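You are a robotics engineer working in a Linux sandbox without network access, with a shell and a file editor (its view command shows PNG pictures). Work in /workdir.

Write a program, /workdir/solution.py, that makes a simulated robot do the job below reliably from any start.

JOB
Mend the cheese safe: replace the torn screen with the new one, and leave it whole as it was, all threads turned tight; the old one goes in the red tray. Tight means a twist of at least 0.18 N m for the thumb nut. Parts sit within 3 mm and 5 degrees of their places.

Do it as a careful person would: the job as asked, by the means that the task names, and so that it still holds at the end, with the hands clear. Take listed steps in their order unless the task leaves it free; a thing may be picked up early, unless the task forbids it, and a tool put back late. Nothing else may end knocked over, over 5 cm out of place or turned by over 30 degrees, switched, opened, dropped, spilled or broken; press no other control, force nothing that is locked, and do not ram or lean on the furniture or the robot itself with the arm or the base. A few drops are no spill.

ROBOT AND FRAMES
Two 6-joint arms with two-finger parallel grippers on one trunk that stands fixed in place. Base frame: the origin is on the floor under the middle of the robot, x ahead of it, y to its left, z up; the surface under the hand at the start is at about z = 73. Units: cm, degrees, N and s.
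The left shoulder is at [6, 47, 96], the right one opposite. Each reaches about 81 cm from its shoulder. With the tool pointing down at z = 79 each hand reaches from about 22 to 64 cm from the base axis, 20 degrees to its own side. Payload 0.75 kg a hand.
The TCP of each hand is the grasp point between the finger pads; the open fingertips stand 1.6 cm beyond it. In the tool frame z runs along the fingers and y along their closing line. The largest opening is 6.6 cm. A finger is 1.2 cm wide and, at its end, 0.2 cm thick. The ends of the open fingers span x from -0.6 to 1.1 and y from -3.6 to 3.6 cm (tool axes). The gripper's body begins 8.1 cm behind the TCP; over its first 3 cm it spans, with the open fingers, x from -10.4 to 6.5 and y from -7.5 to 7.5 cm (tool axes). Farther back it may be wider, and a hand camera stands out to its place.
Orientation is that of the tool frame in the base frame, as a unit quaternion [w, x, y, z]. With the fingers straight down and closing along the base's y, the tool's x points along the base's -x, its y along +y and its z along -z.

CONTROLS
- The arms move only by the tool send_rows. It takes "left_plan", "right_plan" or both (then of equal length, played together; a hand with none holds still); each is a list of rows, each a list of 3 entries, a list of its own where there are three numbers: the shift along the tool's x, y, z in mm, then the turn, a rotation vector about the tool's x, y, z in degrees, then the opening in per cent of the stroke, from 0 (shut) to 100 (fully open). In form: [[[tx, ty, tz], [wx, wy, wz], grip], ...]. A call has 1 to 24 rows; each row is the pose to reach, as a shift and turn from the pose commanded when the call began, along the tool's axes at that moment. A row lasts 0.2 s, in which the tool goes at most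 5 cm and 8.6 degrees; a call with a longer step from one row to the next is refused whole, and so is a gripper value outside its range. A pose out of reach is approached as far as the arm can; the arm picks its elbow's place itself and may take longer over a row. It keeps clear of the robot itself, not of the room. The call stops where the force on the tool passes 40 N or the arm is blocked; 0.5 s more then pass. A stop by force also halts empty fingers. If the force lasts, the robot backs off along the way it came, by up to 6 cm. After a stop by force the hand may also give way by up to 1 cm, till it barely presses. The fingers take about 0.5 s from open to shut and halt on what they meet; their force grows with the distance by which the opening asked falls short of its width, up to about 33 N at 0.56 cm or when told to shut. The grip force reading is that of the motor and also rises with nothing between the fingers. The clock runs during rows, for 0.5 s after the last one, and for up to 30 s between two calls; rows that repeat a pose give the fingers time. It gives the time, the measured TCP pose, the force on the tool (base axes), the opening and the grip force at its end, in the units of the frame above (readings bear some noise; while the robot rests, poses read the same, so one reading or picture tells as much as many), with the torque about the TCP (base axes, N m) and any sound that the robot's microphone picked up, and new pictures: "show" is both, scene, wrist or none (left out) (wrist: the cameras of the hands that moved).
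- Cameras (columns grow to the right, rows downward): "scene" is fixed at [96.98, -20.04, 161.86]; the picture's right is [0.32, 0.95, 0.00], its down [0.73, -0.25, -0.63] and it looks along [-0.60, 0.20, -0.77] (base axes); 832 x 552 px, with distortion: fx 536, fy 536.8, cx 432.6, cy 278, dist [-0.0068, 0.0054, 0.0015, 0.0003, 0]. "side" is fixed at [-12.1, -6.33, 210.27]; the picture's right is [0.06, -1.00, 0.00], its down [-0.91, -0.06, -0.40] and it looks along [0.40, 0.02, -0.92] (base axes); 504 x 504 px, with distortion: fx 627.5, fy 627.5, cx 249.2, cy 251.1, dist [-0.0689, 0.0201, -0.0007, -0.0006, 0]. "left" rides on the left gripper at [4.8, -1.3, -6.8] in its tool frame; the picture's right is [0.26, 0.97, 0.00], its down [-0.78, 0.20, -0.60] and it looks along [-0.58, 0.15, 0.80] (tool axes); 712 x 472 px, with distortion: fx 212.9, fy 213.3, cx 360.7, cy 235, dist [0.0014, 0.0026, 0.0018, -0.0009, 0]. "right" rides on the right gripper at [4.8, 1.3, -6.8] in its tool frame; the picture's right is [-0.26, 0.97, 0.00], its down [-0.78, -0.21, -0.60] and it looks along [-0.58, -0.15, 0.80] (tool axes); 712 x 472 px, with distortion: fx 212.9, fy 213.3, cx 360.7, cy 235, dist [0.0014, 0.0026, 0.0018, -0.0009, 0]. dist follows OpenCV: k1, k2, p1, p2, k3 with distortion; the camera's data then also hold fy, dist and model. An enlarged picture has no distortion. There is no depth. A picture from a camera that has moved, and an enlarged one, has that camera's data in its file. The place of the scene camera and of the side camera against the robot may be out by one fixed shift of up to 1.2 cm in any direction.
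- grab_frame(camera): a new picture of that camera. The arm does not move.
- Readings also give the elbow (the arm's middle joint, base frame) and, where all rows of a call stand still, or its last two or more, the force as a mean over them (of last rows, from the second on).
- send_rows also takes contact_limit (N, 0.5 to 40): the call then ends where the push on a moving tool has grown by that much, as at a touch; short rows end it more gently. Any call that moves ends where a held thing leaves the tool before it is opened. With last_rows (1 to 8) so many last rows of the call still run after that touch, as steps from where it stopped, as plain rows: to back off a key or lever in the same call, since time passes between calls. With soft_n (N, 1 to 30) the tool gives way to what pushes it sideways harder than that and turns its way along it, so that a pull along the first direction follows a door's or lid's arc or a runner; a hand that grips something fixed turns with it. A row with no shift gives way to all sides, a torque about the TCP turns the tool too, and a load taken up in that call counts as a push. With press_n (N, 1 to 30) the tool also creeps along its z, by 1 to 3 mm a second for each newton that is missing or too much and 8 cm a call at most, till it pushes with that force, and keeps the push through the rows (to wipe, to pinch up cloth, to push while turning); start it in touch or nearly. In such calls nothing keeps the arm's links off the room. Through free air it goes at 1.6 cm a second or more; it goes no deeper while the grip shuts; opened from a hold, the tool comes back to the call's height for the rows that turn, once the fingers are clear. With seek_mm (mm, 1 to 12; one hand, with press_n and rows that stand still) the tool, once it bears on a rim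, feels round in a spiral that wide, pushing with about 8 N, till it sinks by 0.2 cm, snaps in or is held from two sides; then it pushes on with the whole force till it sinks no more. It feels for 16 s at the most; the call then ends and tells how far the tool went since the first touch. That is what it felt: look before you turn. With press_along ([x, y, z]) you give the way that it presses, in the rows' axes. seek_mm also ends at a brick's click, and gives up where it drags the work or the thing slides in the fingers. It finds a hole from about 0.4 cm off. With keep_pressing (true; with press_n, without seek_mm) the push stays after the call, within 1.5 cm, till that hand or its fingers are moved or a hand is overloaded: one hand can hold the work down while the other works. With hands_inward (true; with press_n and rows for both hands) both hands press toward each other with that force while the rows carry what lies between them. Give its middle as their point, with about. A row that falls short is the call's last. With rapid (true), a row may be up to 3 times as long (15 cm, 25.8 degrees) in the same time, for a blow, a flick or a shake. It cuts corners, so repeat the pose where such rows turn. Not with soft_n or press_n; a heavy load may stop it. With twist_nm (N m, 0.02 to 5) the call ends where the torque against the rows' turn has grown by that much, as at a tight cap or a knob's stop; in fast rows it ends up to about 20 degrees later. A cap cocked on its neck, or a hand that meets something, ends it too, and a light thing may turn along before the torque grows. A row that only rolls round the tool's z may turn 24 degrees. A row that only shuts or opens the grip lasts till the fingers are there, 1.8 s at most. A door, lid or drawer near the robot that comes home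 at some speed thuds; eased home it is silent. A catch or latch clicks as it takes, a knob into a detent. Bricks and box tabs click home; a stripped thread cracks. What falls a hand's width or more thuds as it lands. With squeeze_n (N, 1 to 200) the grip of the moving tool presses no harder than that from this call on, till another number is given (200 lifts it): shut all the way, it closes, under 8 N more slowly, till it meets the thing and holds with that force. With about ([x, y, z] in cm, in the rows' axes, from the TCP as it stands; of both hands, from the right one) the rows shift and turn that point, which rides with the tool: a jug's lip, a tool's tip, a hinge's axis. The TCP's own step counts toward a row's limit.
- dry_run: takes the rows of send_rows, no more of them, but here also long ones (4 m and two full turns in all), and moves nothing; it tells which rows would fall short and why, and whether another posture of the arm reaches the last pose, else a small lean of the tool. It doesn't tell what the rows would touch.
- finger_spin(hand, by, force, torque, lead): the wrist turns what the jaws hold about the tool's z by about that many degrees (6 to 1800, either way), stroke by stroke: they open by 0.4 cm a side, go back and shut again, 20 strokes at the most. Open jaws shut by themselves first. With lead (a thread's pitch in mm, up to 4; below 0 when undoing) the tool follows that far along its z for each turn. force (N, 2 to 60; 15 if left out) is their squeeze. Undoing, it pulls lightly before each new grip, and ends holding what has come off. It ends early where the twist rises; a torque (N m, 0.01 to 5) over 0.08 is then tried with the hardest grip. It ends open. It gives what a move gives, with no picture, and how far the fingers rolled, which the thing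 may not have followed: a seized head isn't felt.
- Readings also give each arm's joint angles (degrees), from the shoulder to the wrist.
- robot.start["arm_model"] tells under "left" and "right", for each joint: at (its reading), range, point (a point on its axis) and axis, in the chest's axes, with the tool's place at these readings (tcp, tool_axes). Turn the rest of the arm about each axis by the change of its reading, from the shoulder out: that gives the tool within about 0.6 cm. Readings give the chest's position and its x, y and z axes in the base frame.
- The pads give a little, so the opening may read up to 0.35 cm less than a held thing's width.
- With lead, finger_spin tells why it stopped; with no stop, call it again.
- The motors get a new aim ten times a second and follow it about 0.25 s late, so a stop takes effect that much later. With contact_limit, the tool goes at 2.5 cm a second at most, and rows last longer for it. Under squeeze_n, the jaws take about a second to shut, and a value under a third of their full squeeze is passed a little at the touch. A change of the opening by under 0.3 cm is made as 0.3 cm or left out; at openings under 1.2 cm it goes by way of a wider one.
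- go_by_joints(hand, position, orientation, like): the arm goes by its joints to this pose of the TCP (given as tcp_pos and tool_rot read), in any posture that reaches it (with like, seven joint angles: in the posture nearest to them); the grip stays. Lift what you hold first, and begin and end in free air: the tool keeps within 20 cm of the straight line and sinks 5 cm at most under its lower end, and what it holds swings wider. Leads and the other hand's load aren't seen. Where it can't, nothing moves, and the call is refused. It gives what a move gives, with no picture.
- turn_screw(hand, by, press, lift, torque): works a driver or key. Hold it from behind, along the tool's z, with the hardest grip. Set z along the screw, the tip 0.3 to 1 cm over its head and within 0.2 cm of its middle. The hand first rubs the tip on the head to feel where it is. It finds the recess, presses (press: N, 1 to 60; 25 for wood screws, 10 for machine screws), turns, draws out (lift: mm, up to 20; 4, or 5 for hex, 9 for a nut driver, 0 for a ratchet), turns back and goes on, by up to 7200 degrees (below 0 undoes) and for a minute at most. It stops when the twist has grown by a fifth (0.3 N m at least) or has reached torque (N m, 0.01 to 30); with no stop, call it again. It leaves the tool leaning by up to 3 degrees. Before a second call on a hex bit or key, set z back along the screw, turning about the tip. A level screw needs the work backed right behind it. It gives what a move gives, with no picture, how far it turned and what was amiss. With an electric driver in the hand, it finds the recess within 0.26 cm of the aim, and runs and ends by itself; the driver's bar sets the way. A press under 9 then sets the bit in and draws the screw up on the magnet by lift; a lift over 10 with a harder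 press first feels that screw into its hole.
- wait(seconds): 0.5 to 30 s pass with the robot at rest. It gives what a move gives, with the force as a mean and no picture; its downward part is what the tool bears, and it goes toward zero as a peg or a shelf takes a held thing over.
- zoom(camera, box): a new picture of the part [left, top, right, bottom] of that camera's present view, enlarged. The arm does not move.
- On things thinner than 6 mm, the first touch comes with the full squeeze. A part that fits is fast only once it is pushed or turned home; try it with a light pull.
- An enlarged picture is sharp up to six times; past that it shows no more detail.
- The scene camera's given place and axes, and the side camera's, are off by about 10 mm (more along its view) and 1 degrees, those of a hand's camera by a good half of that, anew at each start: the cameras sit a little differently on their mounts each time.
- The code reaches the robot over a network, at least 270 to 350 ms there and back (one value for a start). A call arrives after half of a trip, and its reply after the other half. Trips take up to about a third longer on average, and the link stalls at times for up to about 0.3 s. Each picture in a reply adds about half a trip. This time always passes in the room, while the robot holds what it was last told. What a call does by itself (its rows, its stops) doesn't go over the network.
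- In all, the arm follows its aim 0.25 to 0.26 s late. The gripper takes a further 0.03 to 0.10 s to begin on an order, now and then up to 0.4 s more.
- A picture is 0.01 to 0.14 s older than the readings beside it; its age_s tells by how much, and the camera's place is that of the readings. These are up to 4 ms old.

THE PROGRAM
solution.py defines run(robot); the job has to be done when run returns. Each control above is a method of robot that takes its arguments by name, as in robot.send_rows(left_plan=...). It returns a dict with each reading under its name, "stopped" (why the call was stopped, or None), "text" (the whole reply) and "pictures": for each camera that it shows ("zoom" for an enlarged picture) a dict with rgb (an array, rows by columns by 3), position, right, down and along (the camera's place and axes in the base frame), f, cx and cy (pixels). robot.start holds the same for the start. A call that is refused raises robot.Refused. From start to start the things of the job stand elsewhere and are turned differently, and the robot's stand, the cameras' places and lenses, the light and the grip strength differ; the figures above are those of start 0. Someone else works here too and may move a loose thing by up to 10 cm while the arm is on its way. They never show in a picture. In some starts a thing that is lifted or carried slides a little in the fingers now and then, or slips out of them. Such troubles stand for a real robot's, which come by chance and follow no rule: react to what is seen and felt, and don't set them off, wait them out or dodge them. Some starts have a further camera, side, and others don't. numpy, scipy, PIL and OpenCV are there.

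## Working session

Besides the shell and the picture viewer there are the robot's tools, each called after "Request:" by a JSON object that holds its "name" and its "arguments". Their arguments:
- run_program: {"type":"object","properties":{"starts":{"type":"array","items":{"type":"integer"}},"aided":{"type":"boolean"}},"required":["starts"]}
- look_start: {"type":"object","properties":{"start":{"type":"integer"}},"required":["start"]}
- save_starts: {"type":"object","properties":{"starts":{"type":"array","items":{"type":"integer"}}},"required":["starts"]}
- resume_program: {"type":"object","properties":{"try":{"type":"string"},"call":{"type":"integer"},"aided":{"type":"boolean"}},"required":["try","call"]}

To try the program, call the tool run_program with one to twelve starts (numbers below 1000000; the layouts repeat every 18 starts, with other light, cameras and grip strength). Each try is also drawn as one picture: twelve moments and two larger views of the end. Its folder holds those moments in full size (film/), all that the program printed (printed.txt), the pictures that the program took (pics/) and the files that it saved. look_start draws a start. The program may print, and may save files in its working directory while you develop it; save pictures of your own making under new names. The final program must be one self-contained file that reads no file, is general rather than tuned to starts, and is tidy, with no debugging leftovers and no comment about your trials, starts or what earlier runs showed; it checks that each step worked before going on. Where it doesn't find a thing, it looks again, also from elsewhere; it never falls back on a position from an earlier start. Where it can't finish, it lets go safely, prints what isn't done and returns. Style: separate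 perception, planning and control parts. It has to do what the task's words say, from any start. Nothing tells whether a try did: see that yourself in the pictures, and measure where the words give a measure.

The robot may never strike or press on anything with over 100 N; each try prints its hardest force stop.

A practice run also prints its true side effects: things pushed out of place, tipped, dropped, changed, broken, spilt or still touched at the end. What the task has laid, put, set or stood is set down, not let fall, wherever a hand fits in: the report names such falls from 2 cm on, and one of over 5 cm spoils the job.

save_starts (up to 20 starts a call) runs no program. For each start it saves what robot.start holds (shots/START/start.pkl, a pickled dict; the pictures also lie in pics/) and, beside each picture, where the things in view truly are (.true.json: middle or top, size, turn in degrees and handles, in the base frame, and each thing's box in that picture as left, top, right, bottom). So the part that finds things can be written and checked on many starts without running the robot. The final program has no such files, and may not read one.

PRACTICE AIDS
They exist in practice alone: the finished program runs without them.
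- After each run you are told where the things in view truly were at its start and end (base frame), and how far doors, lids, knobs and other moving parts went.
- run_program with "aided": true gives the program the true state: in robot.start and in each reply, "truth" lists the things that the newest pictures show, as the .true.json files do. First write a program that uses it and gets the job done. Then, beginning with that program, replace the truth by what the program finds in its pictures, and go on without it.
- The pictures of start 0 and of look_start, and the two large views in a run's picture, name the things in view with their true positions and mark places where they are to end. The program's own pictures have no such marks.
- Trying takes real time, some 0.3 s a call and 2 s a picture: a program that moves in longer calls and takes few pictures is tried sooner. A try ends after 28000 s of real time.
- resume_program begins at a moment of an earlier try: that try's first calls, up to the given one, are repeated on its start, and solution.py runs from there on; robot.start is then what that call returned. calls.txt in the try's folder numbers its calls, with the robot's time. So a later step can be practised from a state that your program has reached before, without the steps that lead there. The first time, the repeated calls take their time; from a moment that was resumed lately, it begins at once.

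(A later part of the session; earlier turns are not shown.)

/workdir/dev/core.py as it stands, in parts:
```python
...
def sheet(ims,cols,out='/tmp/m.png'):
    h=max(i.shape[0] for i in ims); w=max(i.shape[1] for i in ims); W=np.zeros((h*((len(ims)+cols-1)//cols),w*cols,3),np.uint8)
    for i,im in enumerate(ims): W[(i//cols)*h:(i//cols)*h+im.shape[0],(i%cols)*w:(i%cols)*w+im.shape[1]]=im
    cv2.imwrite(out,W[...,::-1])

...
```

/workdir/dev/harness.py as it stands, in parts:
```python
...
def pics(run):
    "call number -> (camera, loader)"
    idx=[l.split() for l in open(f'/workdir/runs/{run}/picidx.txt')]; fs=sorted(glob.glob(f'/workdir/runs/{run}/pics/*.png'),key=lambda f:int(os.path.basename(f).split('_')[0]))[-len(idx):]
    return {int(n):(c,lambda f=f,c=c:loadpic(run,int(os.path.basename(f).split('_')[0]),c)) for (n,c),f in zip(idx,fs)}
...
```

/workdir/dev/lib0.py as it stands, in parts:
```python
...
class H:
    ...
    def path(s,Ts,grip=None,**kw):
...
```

View /workdir/runs/054_start331/film.png

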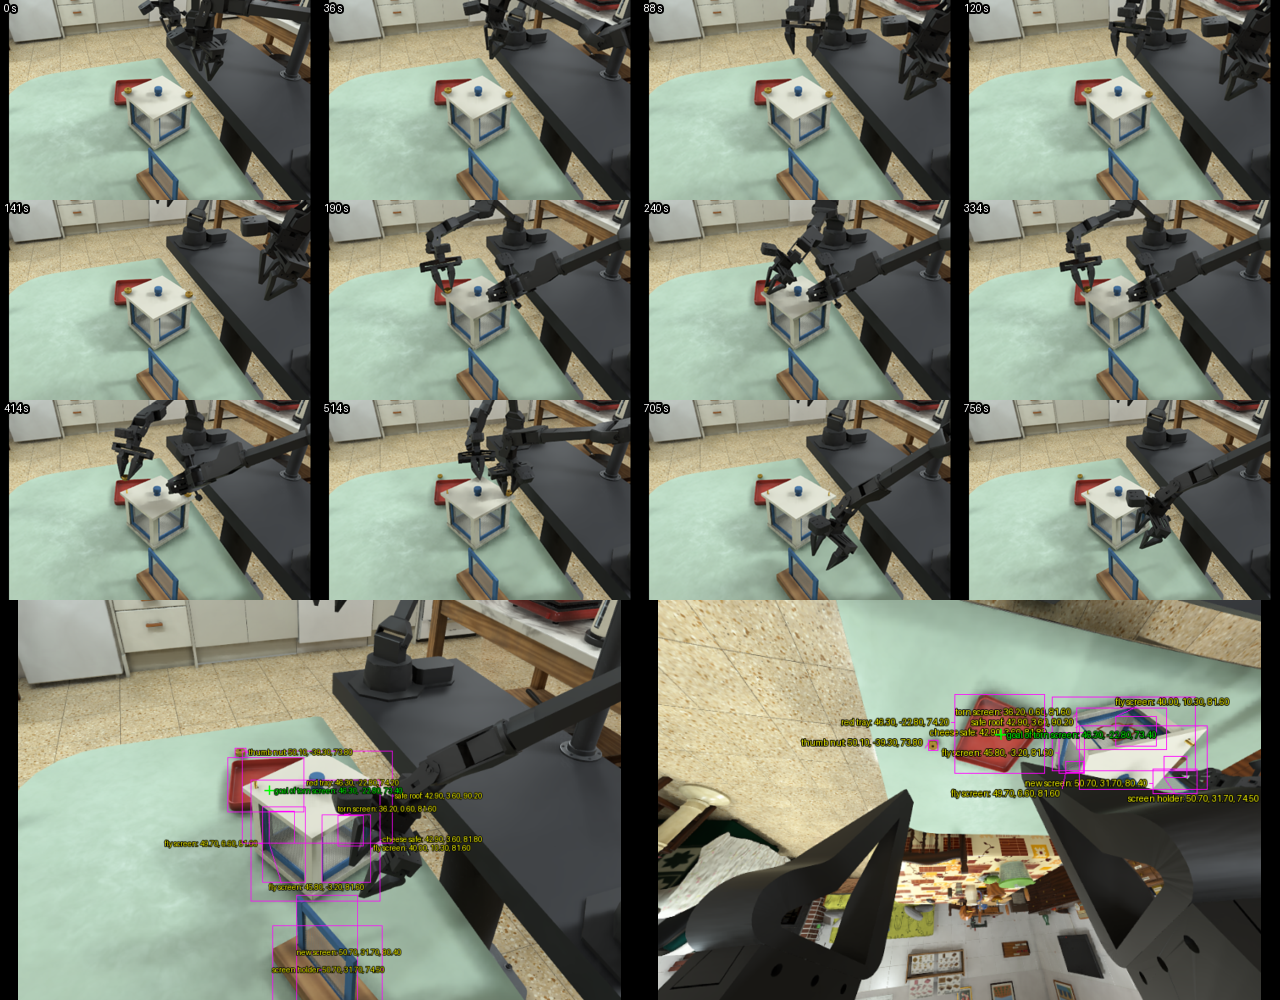

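```bash
cd /workdir && sed -n '/== 7/,$p' runs/054_start223/log.txt | grep "felt new\| ends " | sed 's/t[0-9.]* //; s/felt new screen//; s/  */ /g' | paste - - | sed 's/\[[^]]*\]\tn[0-9]* ends//' | cut -c1-120 | sed -n '3,16p;26,38p;72,81p'; cd /tmp/w; python - <<'E'
import sys; sys.path.insert(0,'/workdir/dev')
from harness import *
P=pics('054_start223'); ims=[]
for n in(384,385,448,449,463,464):
    ims.append(P[n][1]()['rgb'])
sheet(ims,2)
E
```

```text
n370 0 False -0.1  [-0.06 0.2 0.05 0.03 0.15 1.17] visionerr [-0.05 -0.02 0.03]
n373 0 False -0.35  [-0.06 0.28 -0.51 -0.03 0.23 0.63] visionerr [-0.08 -0.06 0.08]
n376 0 True 0.3  [ 0.01 0. -0.47 0.06 -0.03 0.51] visionerr [-0.05 -0.01 0.05]
n379 0 True -0.1  [-0.01 0.06 -0.99 -0.03 0.03 -0.15] visionerr [-0.06 -0.02 0.07]
n382 0 True -0.35  [-0.04 0.11 -0.84 -0.06 0.09 -0.25] visionerr [-0.03 0.04 -0. ]
n385 0 True -0.55  [-0.05 0.06 -0.52 0.04 0.06 -0.18] visionerr [-0.02 0.03 0. ]
n388 0 True 0.6  [-0.03 0.04 -0.81 -0.04 -0.02 0.48] visionerr [-0.05 -0.04 0.06]
n391 0 True 0.3  [-0.05 0.01 -0.28 -0.13 -0.04 0.81] visionerr [-0.03 -0. -0.01]
n394 0 True -0.1  [-0. -0.66 0.04 0.08 -0.67 0.21] visionerr [-0.08 0.02 0.07]
n397 0 False 0.3  [ 0.05 0.26 0.04 -0.02 0.22 1.1 ] visionerr [-0.04 -0.01 -0. ]
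n400 0 False -0.1  [0.11 0.21 0.05 0.05 0.16 1.17] visionerr [-0.06 0.03 0.04]
n403 0 False -0.35  [0.19 0.04 0.02 0.17 0.01 0.98] visionerr [-0.06 -0.02 0.03]
n406 0 False -0.55  [-0.05 0.22 -0.14 -0.09 0.18 0.94] visionerr [-0.07 0.03 0.03]
n409 1 False 0.6  [-0.05 0.05 1.39 0. 0.01 0.37] visionerr [-0.05 -0.01 0.01]
n440 0 True 0.3  [-0.03 0.02 -0.59 -0. -0.02 0.43] visionerr [-0.07 -0.02 0.05]
n443 0 True -0.1  [ 0.01 0.09 -0.89 0.09 0.06 -0.09] visionerr [-0.02 -0.07 0.05]
n446 0 True -0.35  [ 0.01 0.07 -0.61 -0.03 0.06 -0.08] visionerr [-0.01 -0.09 -0. ]
n449 0 True -0.55  [-0.01 -0.02 -0.48 -0.01 -0.02 -0.18] visionerr [ 0.02 -0.04 0.02]
n452 0 True 0.6  [-0.04 0.14 -0.64 -0.03 0.07 0.69] visionerr [-0.06 -0.09 0.04]
n455 0 True 0.3  [-0.04 0.04 -0.51 -0.06 -0.01 0.71] visionerr [-0.07 -0.03 0.03]
n458 0 True -0.1  [ 0.07 0.06 -0.77 0.03 0.04 -0.05] visionerr [-0.03 0.03 0.03]
n461 0 True -0.35  [ 0.05 0.2 -0.69 -0.12 0.19 -0.1 ] visionerr [-0.05 0.01 0.05]
n464 0 True -0.55  [-0.04 0.06 -0.64 0.01 0.05 -0.22] visionerr [-0.01 -0.03 0.01]
n467 0 True 0.6  [-0.04 0.06 -0.63 0.04 -0. 0.73] visionerr [-0. -0.05 0.07]
n470 0 True 0.3  [-0.02 0.07 -0.74 0.08 0.02 0.47] visionerr [-0.06 0.02 0.09]
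n473 0 True -0.1  [ 0.06 0.22 -0.57 -0. 0.18 0.38] visionerr [-0.05 -0.01 0.04]
n476 0 True -0.35  [ 0.06 -0.08 -0.12 0.08 -0.09 0.22] visionerr [-0.08 -0. -0. ]
n599 1 False -0.55  [-0.01 -0.23 0.88 0.05 -0.28 -0.23] visionerr [ 0.05 -0.05 -0.04]
n603 0 False 0.6  [0.02 0.38 0.55 0.13 0.33 1.72] visionerr [ 0.07 -0.07 -0.04]
n606 0 False 0.3  [0.24 0.3 0.49 0.16 0.26 1.62] visionerr [ 0.03 -0.07 -0.02]
n609 0 False -0.1  [-0.11 0.18 -0.02 -0.2 0.14 1.04] visionerr [ 0.02 -0.08 0.04]
n612 0 False -0.35  [ 0.14 0.01 -0.15 0.13 -0.03 0.83] visionerr [ 0.04 -0.1 -0.03]
n615 0 False -0.55  [-0.02 0.42 -0.43 0. 0.37 0.75] visionerr [ 0. -0.06 -0.02]
n618 0 True 0.3  [-0.03 0.03 -0.78 -0.03 -0.01 0.33] visionerr [ 0.03 -0.09 0. ]
n621 0 True -0.1  [-0. -0.03 -0.52 -0.03 -0.05 0.05] visionerr [ 0.03 -0. 0.01]
n624 0 True -0.35  [-0.04 0.08 -0.51 0.02 0.07 -0.01] visionerr [ 0.05 -0.03 -0.02]
n627 0 True -0.55  [-0.04 -0.04 -0.64 -0.14 -0.04 -0.37] visionerr [-0.04 -0.09 0.04]
```

View /tmp/m.png

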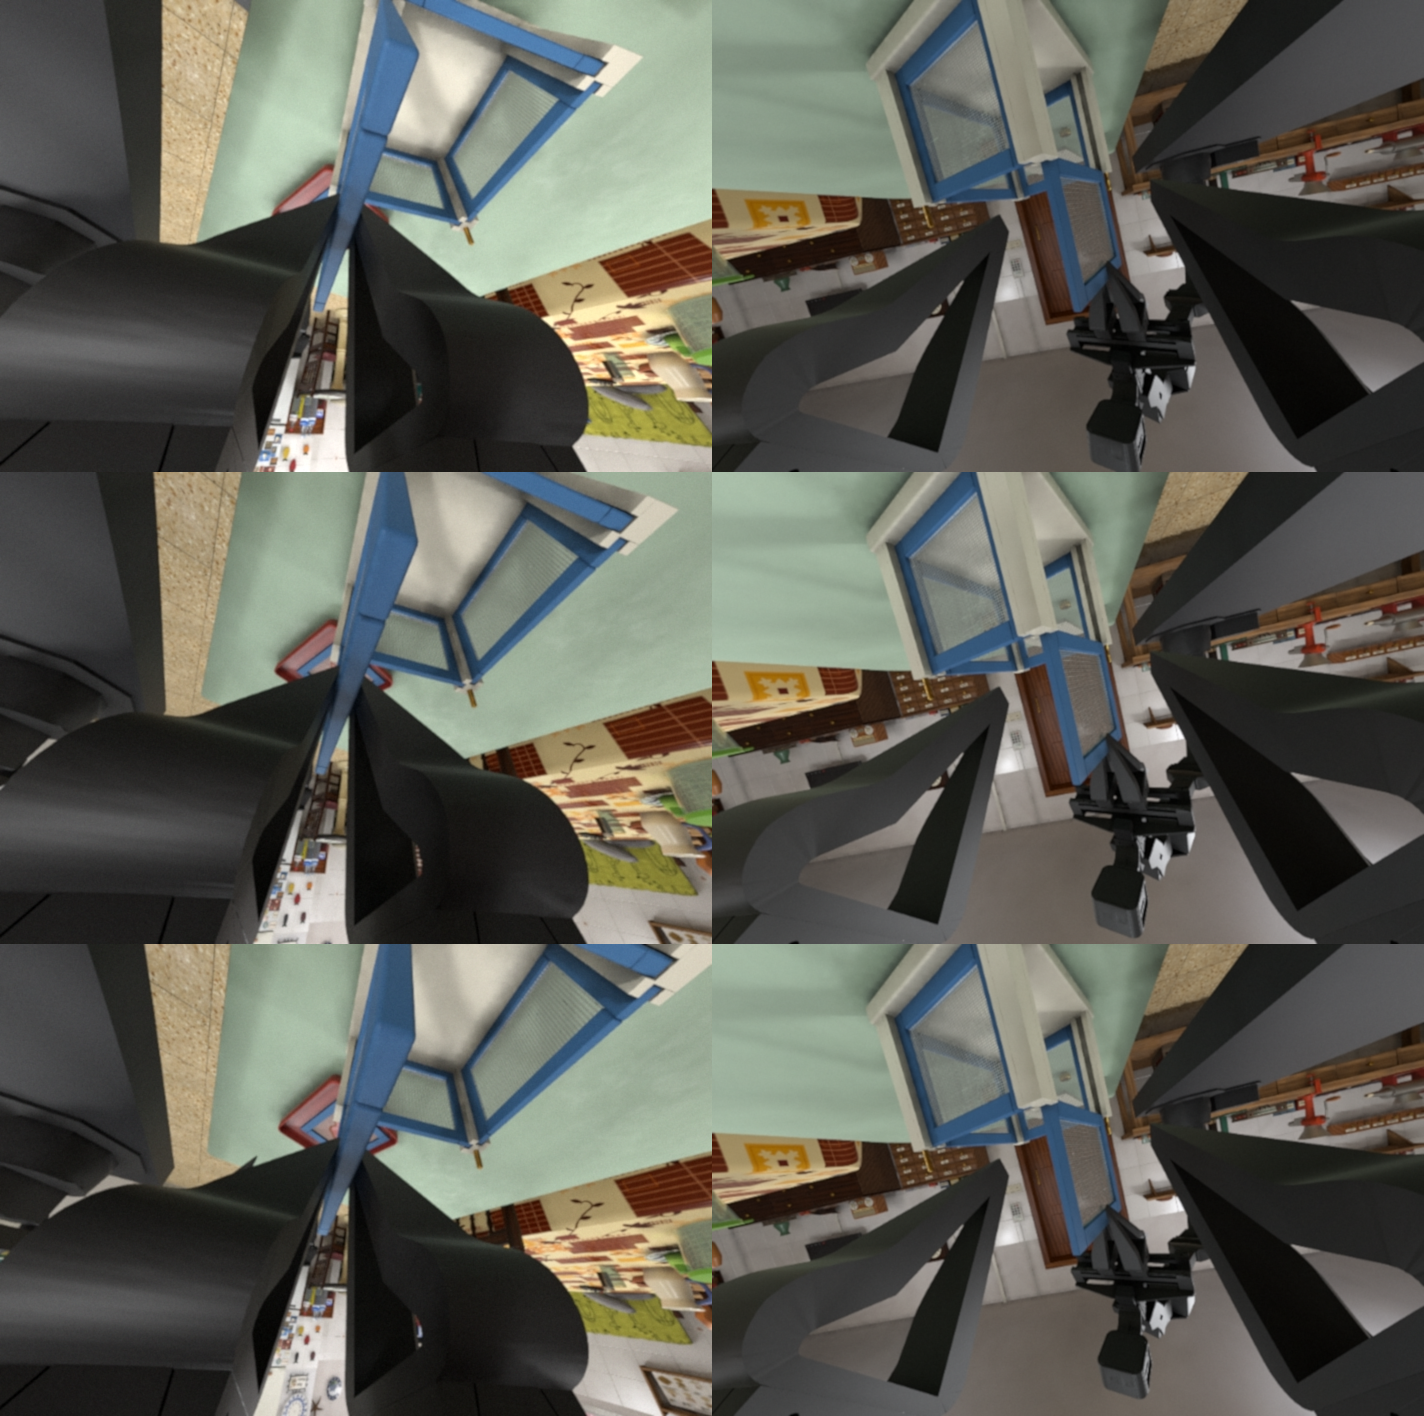

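```bash
cd /workdir && ls && wc -l solution.py && python dev/build.py /tmp/check.py && cmp /tmp/check.py solution.py && echo same; head -40 solution.py
```

```text
bak
dev
mont.py
pics
runs
shots
solution.py
src
start0
tab.py
2523 solution.py
unused ['run']
undefined []
unknown attrs []
long [] lines 2524
same
"""Mend the cheese safe: swap its torn screen for the new one and close it up again.

Lengths are in cm, angles in degrees, and a pose is a 4 x 4 matrix. The parts of this file:
geometry, shapes, perception, planning, control, and the job itself.
"""
from collections import namedtuple
from contextlib import suppress
from copy import deepcopy
from functools import lru_cache, partial
from itertools import islice, permutations, product

import cv2
import numpy as np
from numpy.linalg import inv, norm
from scipy.spatial import ConvexHull
from scipy.spatial.transform import Rotation


class Trouble(Exception):
    """A step could not be done."""


# ======================================================================== geometry

OTHER = {"left": "right", "right": "left"}
UP = np.array([0.0, 0.0, 1.0])


def rot(vector):
    return cv2.Rodrigues(np.radians(np.asarray(vector, float)))[0]


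def rot_z(angle):
    return rot([0, 0, angle])


def turn_of(pose):
    """The rotation vector of a pose or a rotation matrix."""
    return np.degrees(Rotation.from_matrix(pose[:3, :3]).as_rotvec())
```

Request:
{"name": "run_program", "arguments": {"starts": [402,403,404,405,406,407,408,409,410,411,412,413]}}

```text
start 402: the program ran to its end; ended at 1888 s after 833 calls; force stops 0; side effects: none; picture: runs/055_start402/film.png
truly, at the start (base frame, cm): cheese safe middle [40.5, 6.7, 81.8], turned -81.0 degrees; new screen middle [58.5, 30.3, 80.4], turned -95.0 degrees; fly screen middle [41.7, -0.6, 81.6], turned 9.0 degrees; fly screen middle [47.8, 7.9, 81.6], turned -81.0 degrees; fly screen middle [39.3, 14.0, 81.6], turned 9.0 degrees; safe roof middle [40.5, 6.7, 90.2], turned -81.0 degrees; thumb nut middle [31.6, 13.1, 90.0], turned -81.0 degrees; thumb nut middle [49.4, 0.3, 90.0], turned -81.0 degrees; torn screen middle [33.2, 5.5, 81.6], turned -81.0 degrees; scrap tray top [57.5, -24.1, 73.4], turned -86.0 degrees
truly, at the end (base frame, cm): cheese safe middle [40.7, 6.1, 81.8], turned -78.0 degrees; new screen middle [33.5, 4.6, 81.6], turned -78.0 degrees; fly screen middle [42.3, -1.1, 81.6], turned 12.0 degrees; fly screen middle [48.0, 7.7, 81.6], turned -78.0 degrees; fly screen middle [39.2, 13.3, 81.6], turned 12.0 degrees; safe roof middle [40.7, 6.0, 90.2], turned -78.0 degrees; thumb nut middle [31.5, 12.0, 90.0], turned 130.0 degrees; thumb nut middle [50.0, 0.2, 90.0], turned 44.0 degrees; torn screen middle [57.5, -24.2, 73.7], turned 4.0 degrees; scrap tray top [57.8, -24.1, 73.4], turned -85.0 degrees
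The cheese safe is mended.

start 403: the program ran to its end; ended at 1943 s after 854 calls; force stops 0; side effects: none; picture: runs/055_start403/film.png
truly, at the start (base frame, cm): cheese safe middle [42.9, 3.6, 81.8], turned -69.0 degrees; new screen middle [50.7, 31.7, 80.4], turned -74.0 degrees; fly screen middle [45.5, -3.4, 81.6], turned 21.0 degrees; fly screen middle [49.9, 6.2, 81.6], turned -69.0 degrees; safe roof middle [42.9, 3.6, 90.2], turned -69.0 degrees; thumb nut middle [33.0, 8.1, 90.0], turned -69.0 degrees; thumb nut middle [52.9, -1.0, 90.0], turned -69.0 degrees; torn screen middle [36.0, 1.0, 81.6], turned -69.0 degrees; scrap tray top [46.3, -22.8, 73.4], turned -103.0 degrees; screen holder middle [50.7, 31.7, 74.5], turned -74.0 degrees; red tray middle [46.3, -22.8, 74.2], turned -103.0 degrees
truly, at the end (base frame, cm): cheese safe middle [43.4, 2.9, 81.8], turned -66.0 degrees; new screen middle [36.6, -0.1, 81.6], turned -66.0 degrees; fly screen middle [46.4, -3.8, 81.6], turned 24.0 degrees; fly screen middle [50.1, 5.9, 81.6], turned -66.0 degrees; fly screen middle [40.4, 9.6, 81.6], turned 24.0 degrees; safe roof middle [43.5, 2.8, 90.2], turned -66.0 degrees; thumb nut middle [33.2, 6.9, 90.0], turned -37.0 degrees; thumb nut middle [53.6, -1.0, 90.0], turned 33.0 degrees; torn screen middle [47.8, -22.9, 73.7], turned -12.0 degrees; scrap tray top [46.0, -22.6, 73.4], turned -102.0 degrees; screen holder middle [50.4, 31.8, 74.5], turned -74.0 degrees; red tray middle [46.0, -22.6, 74.2], turned -102.0 degrees
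The cheese safe is mended.

start 404: the program ran to its end; ended at 1475 s after 672 calls; force stops 0; side effects: none; picture: runs/055_start404/film.png
truly, at the start (base frame, cm): cheese safe middle [40.0, -1.0, 81.8], turned -115.0 degrees; new screen middle [46.1, 29.5, 80.4], turned -110.0 degrees; fly screen middle [36.8, -7.7, 81.6], turned -25.0 degrees; fly screen middle [46.6, -4.2, 81.6], turned -115.0 degrees; fly screen middle [43.1, 5.6, 81.6], turned -25.0 degrees; safe roof middle [40.0, -1.0, 90.2], turned -115.0 degrees; thumb nut middle [36.3, 9.3, 90.0], turned -115.0 degrees; thumb nut middle [43.6, -11.4, 90.0], turned -115.0 degrees; torn screen middle [33.3, 2.1, 81.6], turned -115.0 degrees; scrap tray top [36.9, -25.9, 73.4], turned -108.0 degrees; screen holder middle [46.1, 29.5, 74.5], turned -110.0 degrees; red tray middle [36.9, -25.9, 74.2], turned -108.0 degrees
truly, at the end (base frame, cm): cheese safe middle [40.0, -0.9, 81.8], turned -118.0 degrees; new screen middle [33.4, 2.6, 81.6], turned -118.0 degrees; fly screen middle [36.6, -7.4, 81.6], turned -28.0 degrees; fly screen middle [46.5, -4.4, 81.6], turned -118.0 degrees; fly screen middle [43.4, 5.6, 81.6], turned -27.0 degrees; safe roof middle [39.9, -0.8, 90.2], turned -118.0 degrees; thumb nut middle [36.7, 9.5, 90.0], turned 65.0 degrees; thumb nut middle [43.2, -11.4, 90.0], turned 58.0 degrees; torn screen middle [36.6, -26.2, 73.7], turned 72.0 degrees; scrap tray top [37.0, -25.7, 73.4], turned -108.0 degrees; red tray middle [37.0, -25.7, 74.2], turned -108.0 degrees; screen holder middle [46.1, 29.5, 74.5], turned -110.0 degrees
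The cheese safe is mended.

start 405: the program ran to its end; ended at 1616 s after 743 calls; force stops 0; side effects: none; picture: runs/055_start405/film.png
truly, at the start (base frame, cm): cheese safe middle [34.1, -3.8, 81.8], turned -80.0 degrees; new screen middle [49.1, 26.8, 80.4], turned -85.0 degrees; fly screen middle [35.4, -11.1, 81.6], turned 10.0 degrees; fly screen middle [41.3, -2.5, 81.6], turned -80.0 degrees; safe roof middle [34.1, -3.8, 90.2], turned -80.0 degrees; thumb nut middle [25.1, 2.5, 90.0], turned -80.0 degrees; thumb nut middle [43.0, -10.0, 90.0], turned -80.0 degrees; scrap tray top [35.6, -29.2, 73.4], turned -100.0 degrees; red tray middle [35.6, -29.2, 74.2], turned -100.0 degrees; screen holder middle [49.1, 26.8, 74.5], turned -85.0 degrees
truly, at the end (base frame, cm): cheese safe middle [33.8, -3.8, 81.8], turned -79.0 degrees; new screen middle [26.6, -5.3, 81.6], turned -78.0 degrees; fly screen middle [35.3, -11.1, 81.6], turned 11.0 degrees; fly screen middle [41.1, -2.3, 81.6], turned -79.0 degrees; fly screen middle [32.3, 3.5, 81.6], turned 11.0 degrees; safe roof middle [33.9, -3.9, 90.2], turned -78.0 degrees; thumb nut middle [24.7, 2.3, 90.0], turned 151.0 degrees; thumb nut middle [42.9, -9.9, 90.0], turned 90.0 degrees; torn screen middle [35.6, -29.6, 73.7], turned 83.0 degrees; scrap tray top [35.7, -29.0, 73.4], turned -99.0 degrees; red tray middle [35.7, -29.0, 74.2], turned -99.0 degrees; screen holder middle [49.1, 26.9, 74.5], turned -84.0 degrees
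The cheese safe is mended.

start 406: the program ran to its end; ended at 1725 s after 730 calls; force stops 0; side effects: none; picture: runs/055_start406/film.png
truly, at the start (base frame, cm): cheese safe middle [41.8, 6.5, 81.8], turned -125.0 degrees; new screen middle [52.7, 31.2, 80.4], turned -57.0 degrees; fly screen middle [37.6, 0.4, 81.6], turned -35.0 degrees; fly screen middle [47.9, 2.3, 81.6], turned -125.0 degrees; fly screen middle [46.1, 12.6, 81.6], turned -35.0 degrees; safe roof middle [41.8, 6.5, 90.2], turned -125.0 degrees; thumb nut middle [39.9, 17.3, 90.0], turned -125.0 degrees; thumb nut middle [43.8, -4.3, 90.0], turned -125.0 degrees; torn screen middle [35.8, 10.7, 81.6], turned -125.0 degrees; scrap tray top [54.5, -22.3, 73.4], turned -68.0 degrees; screen holder middle [52.7, 31.2, 74.5], turned -57.0 degrees; red tray middle [54.5, -22.3, 74.2], turned -68.0 degrees
truly, at the end (base frame, cm): cheese safe middle [42.0, 7.0, 81.8], turned -126.0 degrees; new screen middle [36.1, 11.3, 81.6], turned -126.0 degrees; fly screen middle [37.7, 0.9, 81.6], turned -36.0 degrees; fly screen middle [48.0, 2.7, 81.6], turned -126.0 degrees; fly screen middle [46.4, 13.0, 81.6], turned -36.0 degrees; safe roof middle [42.1, 6.9, 90.2], turned -126.0 degrees; thumb nut middle [40.3, 17.8, 90.0], turned 59.0 degrees; thumb nut middle [43.8, -3.9, 90.0], turned 9.0 degrees; torn screen middle [54.9, -23.4, 73.7], turned 112.0 degrees; scrap tray top [54.5, -22.2, 73.4], turned -68.0 degrees; screen holder middle [52.6, 31.2, 74.5], turned -57.0 degrees
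The cheese safe is mended.

start 407: the program ran to its end; ended at 1520 s after 733 calls; force stops 0; side effects: none; picture: runs/055_start407/film.png
truly, at the start (base frame, cm): cheese safe middle [40.9, 3.5, 81.8], turned -114.0 degrees; new screen middle [48.1, 31.0, 80.4], turned -94.0 degrees; fly screen middle [37.8, -3.3, 81.6], turned -24.0 degrees; fly screen middle [47.6, 0.4, 81.6], turned -114.0 degrees; fly screen middle [43.9, 10.2, 81.6], turned -24.0 degrees; safe roof middle [40.9, 3.5, 90.2], turned -114.0 degrees; thumb nut middle [37.0, 13.7, 90.0], turned -114.0 degrees; thumb nut middle [44.7, -6.8, 90.0], turned -114.0 degrees; torn screen middle [34.1, 6.5, 81.6], turned -114.0 degrees; scrap tray top [40.5, -23.4, 73.4], turned -89.0 degrees; red tray middle [40.5, -23.4, 74.2], turned -89.0 degrees; screen holder middle [48.1, 31.0, 74.5], turned -94.0 degrees
truly, at the end (base frame, cm): cheese safe middle [40.6, 3.7, 81.8], turned -120.0 degrees; new screen middle [34.2, 7.4, 81.6], turned -120.0 degrees; fly screen middle [36.9, -2.7, 81.6], turned -30.0 degrees; fly screen middle [47.0, 0.0, 81.6], turned -120.0 degrees; fly screen middle [44.4, 10.1, 81.6], turned -30.0 degrees; safe roof middle [40.7, 3.6, 90.2], turned -120.0 degrees; thumb nut middle [37.8, 14.3, 90.0], turned 42.0 degrees; thumb nut middle [43.4, -6.9, 90.0], turned -41.0 degrees; torn screen middle [40.8, -23.8, 73.7], turned 0.0 degrees; scrap tray top [40.7, -23.4, 73.4], turned -90.0 degrees; screen holder middle [48.1, 31.0, 74.5], turned -95.0 degrees; red tray middle [40.7, -23.4, 74.2], turned -90.0 degrees
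The cheese safe is mended.

start 408: the program ran to its end; ended at 1470 s after 726 calls; force stops 0; side effects: none; picture: runs/055_start408/film.png
truly, at the start (base frame, cm): cheese safe middle [33.2, 11.8, 81.8], turned -40.0 degrees; new screen middle [38.4, 32.2, 80.4], turned -55.0 degrees; fly screen middle [38.9, 7.0, 81.6], turned 50.0 degrees; fly screen middle [38.0, 17.4, 81.6], turned -40.0 degrees; fly screen middle [27.6, 16.6, 81.6], turned 50.0 degrees; safe roof middle [33.2, 11.8, 90.2], turned -40.0 degrees; thumb nut middle [22.3, 10.9, 90.0], turned -40.0 degrees; thumb nut middle [44.2, 12.7, 90.0], turned -40.0 degrees; torn screen middle [28.4, 6.2, 81.6], turned -40.0 degrees; scrap tray top [67.1, -16.7, 73.4], turned -49.0 degrees; screen holder middle [38.4, 32.2, 74.5], turned -55.0 degrees
truly, at the end (base frame, cm): cheese safe middle [33.1, 12.7, 81.8], turned -38.0 degrees; new screen middle [28.5, 6.9, 81.6], turned -38.0 degrees; fly screen middle [38.9, 8.1, 81.6], turned 52.0 degrees; fly screen middle [37.7, 18.6, 81.6], turned -38.0 degrees; fly screen middle [27.3, 17.3, 81.6], turned 51.0 degrees; safe roof middle [33.1, 12.7, 90.2], turned -38.0 degrees; thumb nut middle [22.2, 11.5, 90.0], turned 149.0 degrees; thumb nut middle [44.0, 14.0, 90.0], turned 157.0 degrees; torn screen middle [67.9, -15.8, 73.7], turned 41.0 degrees; scrap tray top [66.8, -17.0, 73.4], turned -49.0 degrees; screen holder middle [38.5, 32.2, 74.5], turned -55.0 degrees
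The cheese safe is mended.

start 409: the program ran to its end; ended at 1949 s after 831 calls; force stops 0; side effects: none; picture: runs/055_start409/film.png
truly, at the start (base frame, cm): cheese safe middle [42.1, 2.7, 81.8], turned -77.0 degrees; new screen middle [47.4, 26.5, 80.4], turned -97.0 degrees; fly screen middle [43.8, -4.5, 81.6], turned 13.0 degrees; fly screen middle [49.3, 4.5, 81.6], turned -77.0 degrees; fly screen middle [40.4, 9.9, 81.6], turned 13.0 degrees; safe roof middle [42.1, 2.7, 90.2], turned -77.0 degrees; thumb nut middle [32.8, 8.5, 90.0], turned -77.0 degrees; thumb nut middle [51.5, -3.0, 90.0], turned -77.0 degrees; torn screen middle [34.9, 1.0, 81.6], turned -77.0 degrees; scrap tray top [41.8, -23.9, 73.4], turned -112.0 degrees; red tray middle [41.8, -23.9, 74.2], turned -112.0 degrees; screen holder middle [47.4, 26.5, 74.5], turned -97.0 degrees
truly, at the end (base frame, cm): cheese safe middle [42.3, 2.5, 81.8], turned -76.0 degrees; new screen middle [35.1, 0.8, 81.6], turned -76.0 degrees; fly screen middle [44.1, -4.6, 81.6], turned 14.0 degrees; fly screen middle [49.5, 4.3, 81.6], turned -76.0 degrees; fly screen middle [40.6, 9.7, 81.6], turned 14.0 degrees; safe roof middle [42.4, 2.5, 90.2], turned -76.0 degrees; thumb nut middle [32.9, 8.2, 90.0], turned 134.0 degrees; thumb nut middle [51.7, -3.1, 90.0], turned 112.0 degrees; torn screen middle [41.4, -24.5, 73.7], turned 70.0 degrees; scrap tray top [41.9, -23.7, 73.4], turned -111.0 degrees; red tray middle [41.9, -23.7, 74.2], turned -111.0 degrees; screen holder middle [47.4, 26.5, 74.5], turned -97.0 degrees
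The cheese safe is mended.

start 410: the program ran to its end; ended at 1876 s after 736 calls; force stops 0; side effects: none; picture: runs/055_start410/film.png
truly, at the start (base frame, cm): cheese safe middle [39.7, 8.4, 81.8], turned -36.0 degrees; new screen middle [28.3, 30.8, 80.4], turned -37.0 degrees; fly screen middle [45.6, 4.0, 81.6], turned 54.0 degrees; fly screen middle [44.0, 14.3, 81.6], turned -36.0 degrees; fly screen middle [33.7, 12.7, 81.6], turned 54.0 degrees; safe roof middle [39.7, 8.4, 90.2], turned -36.0 degrees; thumb nut middle [28.8, 6.7, 90.0], turned -36.0 degrees; thumb nut middle [50.5, 10.1, 90.0], turned -36.0 degrees; torn screen middle [35.3, 2.4, 81.6], turned -36.0 degrees; scrap tray top [64.8, -14.4, 73.4], turned -43.0 degrees; screen holder middle [28.3, 30.8, 74.5], turned -37.0 degrees
truly, at the end (base frame, cm): cheese safe middle [40.2, 9.8, 81.8], turned -38.0 degrees; new screen middle [35.6, 4.0, 81.6], turned -38.0 degrees; fly screen middle [46.1, 5.3, 81.6], turned 52.0 degrees; fly screen middle [44.8, 15.6, 81.6], turned -38.0 degrees; fly screen middle [34.3, 14.3, 81.6], turned 52.0 degrees; safe roof middle [40.2, 9.7, 90.2], turned -38.0 degrees; thumb nut middle [29.3, 8.5, 90.0], turned 44.0 degrees; thumb nut middle [51.1, 11.2, 90.0], turned 107.0 degrees; torn screen middle [65.0, -14.2, 73.7], turned 47.0 degrees; scrap tray top [65.0, -14.1, 73.4], turned -43.0 degrees; screen holder middle [28.3, 30.7, 74.5], turned -37.0 degrees
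The cheese safe is mended.

start 411: the program ran to its end; ended at 3854 s after 1467 calls; force stops 0; side effects: none; picture: runs/055_start411/film.png
truly, at the start (base frame, cm): cheese safe middle [43.1, 0.8, 81.8], turned -117.0 degrees; new screen middle [52.3, 30.4, 80.4], turned -76.0 degrees; fly screen middle [39.8, -5.8, 81.6], turned -27.0 degrees; fly screen middle [49.7, -2.6, 81.6], turned -117.0 degrees; fly screen middle [46.5, 7.4, 81.6], turned -27.0 degrees; safe roof middle [43.1, 0.8, 90.2], turned -117.0 degrees; thumb nut middle [39.8, 11.3, 90.0], turned -117.0 degrees; thumb nut middle [46.5, -9.6, 90.0], turned -117.0 degrees; torn screen middle [36.6, 4.2, 81.6], turned -117.0 degrees; scrap tray top [56.3, -24.7, 73.4], turned -80.0 degrees
truly, at the end (base frame, cm): cheese safe middle [40.5, 0.3, 81.8], turned -45.0 degrees; new screen middle [39.7, -0.5, 78.5], turned -45.0 degrees; fly screen middle [45.7, -4.9, 81.6], turned 45.0 degrees; fly screen middle [45.7, 5.6, 81.6], turned -45.0 degrees; fly screen middle [35.2, 5.6, 81.6], turned 45.0 degrees; safe roof middle [39.5, 2.2, 91.4], turned -129.0 degrees; thumb nut middle [39.8, 27.0, 73.8], turned 117.0 degrees; thumb nut middle [41.5, -25.3, 73.8], turned 86.0 degrees; torn screen middle [58.0, -24.2, 73.7], turned 10.0 degrees; scrap tray top [56.3, -24.7, 73.4], turned -80.0 degrees; screen holder middle [52.1, 30.4, 74.5], turned -76.0 degrees
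Could not put the roof back: the left arm stopped in row 17 (left hand): the held thing left the tool; the commanded pose is now the measured one.
Not done: put the roof back; screw the second nut back on; screw the first nut back on; draw the hands clear.

start 412: the program ran to its end; ended at 2460 s after 977 calls; force stops 0; side effects: safe nut on the floor; picture: runs/055_start412/film.png
truly, at the start (base frame, cm): cheese safe middle [42.5, 11.2, 81.8], turned -56.0 degrees; new screen middle [52.7, 38.9, 80.4], turned -65.0 degrees; fly screen middle [46.7, 5.1, 81.6], turned 34.0 degrees; fly screen middle [48.6, 15.3, 81.6], turned -56.0 degrees; fly screen middle [38.3, 17.3, 81.6], turned 34.0 degrees; safe roof middle [42.5, 11.2, 90.2], turned -56.0 degrees; thumb nut middle [31.7, 13.2, 90.0], turned -56.0 degrees; thumb nut middle [53.3, 9.2, 90.0], turned -56.0 degrees; torn screen middle [36.4, 7.0, 81.6], turned -56.0 degrees; scrap tray top [43.6, -19.1, 73.4], turned -126.0 degrees; red tray middle [43.6, -19.1, 74.2], turned -126.0 degrees; screen holder middle [52.7, 38.9, 74.5], turned -65.0 degrees
truly, at the end (base frame, cm): cheese safe middle [44.0, 12.9, 81.8], turned -54.0 degrees; new screen middle [38.0, 8.6, 81.6], turned -54.0 degrees; fly screen middle [48.4, 6.9, 81.6], turned 36.0 degrees; fly screen middle [50.0, 17.2, 81.6], turned -54.0 degrees; fly screen middle [39.6, 18.9, 81.6], turned 36.0 degrees; safe roof middle [44.0, 12.8, 90.2], turned -54.0 degrees; thumb nut middle [54.8, 11.2, 90.0], turned 40.0 degrees; torn screen middle [43.3, -18.8, 73.7], turned -36.0 degrees; scrap tray top [43.6, -19.1, 73.4], turned -126.0 degrees; red tray middle [43.6, -19.1, 74.2], turned -126.0 degrees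; screen holder middle [53.3, 41.5, 74.5], turned -65.0 degrees
Could not screw the second nut back on: the second nut is not where it was.
Not done: screw the second nut back on.

start 413: the program ran to its end; ended at 1920 s after 867 calls; force stops 0; side effects: none; picture: runs/055_start413/film.png
truly, at the start (base frame, cm): cheese safe middle [41.4, 2.9, 81.8], turned -81.0 degrees; new screen middle [58.4, 6.0, 80.4], turned -93.0 degrees; fly screen middle [42.6, -4.4, 81.6], turned 9.0 degrees; fly screen middle [48.8, 4.1, 81.6], turned -81.0 degrees; fly screen middle [40.3, 10.2, 81.6], turned 9.0 degrees; safe roof middle [41.4, 2.9, 90.2], turned -81.0 degrees; thumb nut middle [32.6, 9.4, 90.0], turned -81.0 degrees; thumb nut middle [50.3, -3.5, 90.0], turned -81.0 degrees; torn screen middle [34.1, 1.8, 81.6], turned -81.0 degrees; scrap tray top [48.0, -38.8, 73.4], turned 128.0 degrees; screen holder middle [58.4, 6.0, 74.5], turned -93.0 degrees
truly, at the end (base frame, cm): cheese safe middle [42.1, 2.5, 81.8], turned -79.0 degrees; new screen middle [34.7, 1.2, 81.6], turned -79.0 degrees; fly screen middle [43.4, -4.8, 81.6], turned 11.0 degrees; fly screen middle [49.3, 3.9, 81.6], turned -79.0 degrees; fly screen middle [40.7, 9.8, 81.6], turned 10.0 degrees; safe roof middle [42.1, 2.5, 90.2], turned -79.0 degrees; thumb nut middle [33.0, 8.7, 90.0], turned 125.0 degrees; thumb nut middle [51.1, -3.7, 90.0], turned 22.0 degrees; torn screen middle [49.7, -37.6, 73.7], turned 38.0 degrees; scrap tray top [48.2, -38.6, 73.4], turned 128.0 degrees; red tray middle [48.2, -38.6, 74.2], turned 128.0 degrees
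The cheese safe is mended.
```

```bash
cd /workdir; ls runs/055_start411 runs/055_start412; cat runs/055_start411/printed.txt; cat runs/055_start412/printed.txt; ls runs/055_start411/pics | wc -l; wc -l src/*; ls dev; grep -n -i -E "thud|left the tool|stopped|refus" runs/055_start411/calls.txt | head -50; head -5 runs/055_start411/calls.txt | cut -c1-300
```

```text
runs/055_start411:
calls.txt
film
film.png
pics
printed.txt
solution.py

runs/055_start412:
calls.txt
film
film.png
pics
printed.txt
solution.py
Could not put the roof back: the left arm stopped in row 17 (left hand): the held thing left the tool; the commanded pose is now the measured one.
Not done: put the roof back; screw the second nut back on; screw the first nut back on; draw the hands clear.
Could not screw the second nut back on: the second nut is not where it was.
Not done: screw the second nut back on.
1680
   193 src/a_geometry.py
   204 src/b_shapes.py
   233 src/c_picture.py
   286 src/d_world.py
   102 src/e_search.py
   466 src/f_plan.py
   171 src/g_control.py
   294 src/h_crew.py
   592 src/i_job.py
  2541 total
__pycache__
build.py
core.py
ed.py
ex.py
flat1.py
harness.py
lib0.py
old_control.py
res1.pkl
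res2.pkl
short.py
stub.py
t1.py
t10.py
t11.py
t12.py
t13.py
t14.py
t15.py
t16.py
t17.py
t18.py
t19.py
t2.py
t20.py
t21.py
t22.py
t23.py
t24.py
t25.py
t26.py
t27.py
t28.py
t29.py
t3.py
t30.py
t31.py
t32.py
t33.py
t34.py
t35.py
t36.py
t37.py
t4.py
t41.py
t42.py
t43.py
t44.py
t45.py
t46.py
t47.py
t48.py
t49.py
t5.py
t50.py
t51.py
t52.py
t53.py
t54.py
t55.py
t56.py
t57.py
t58.py
t59.py
t6.py
t60.py
t61.py
t62.py
t63.py
t64.py
t65.py
t66.py
t67.py
t7.py
t8.py
t9.py
v.py
vis0.py
1 3.3 s send_rows
2 6.9 s send_rows
3 7.3 s grab_frame
4 7.9 s grab_frame
5 8.5 s grab_frame
```

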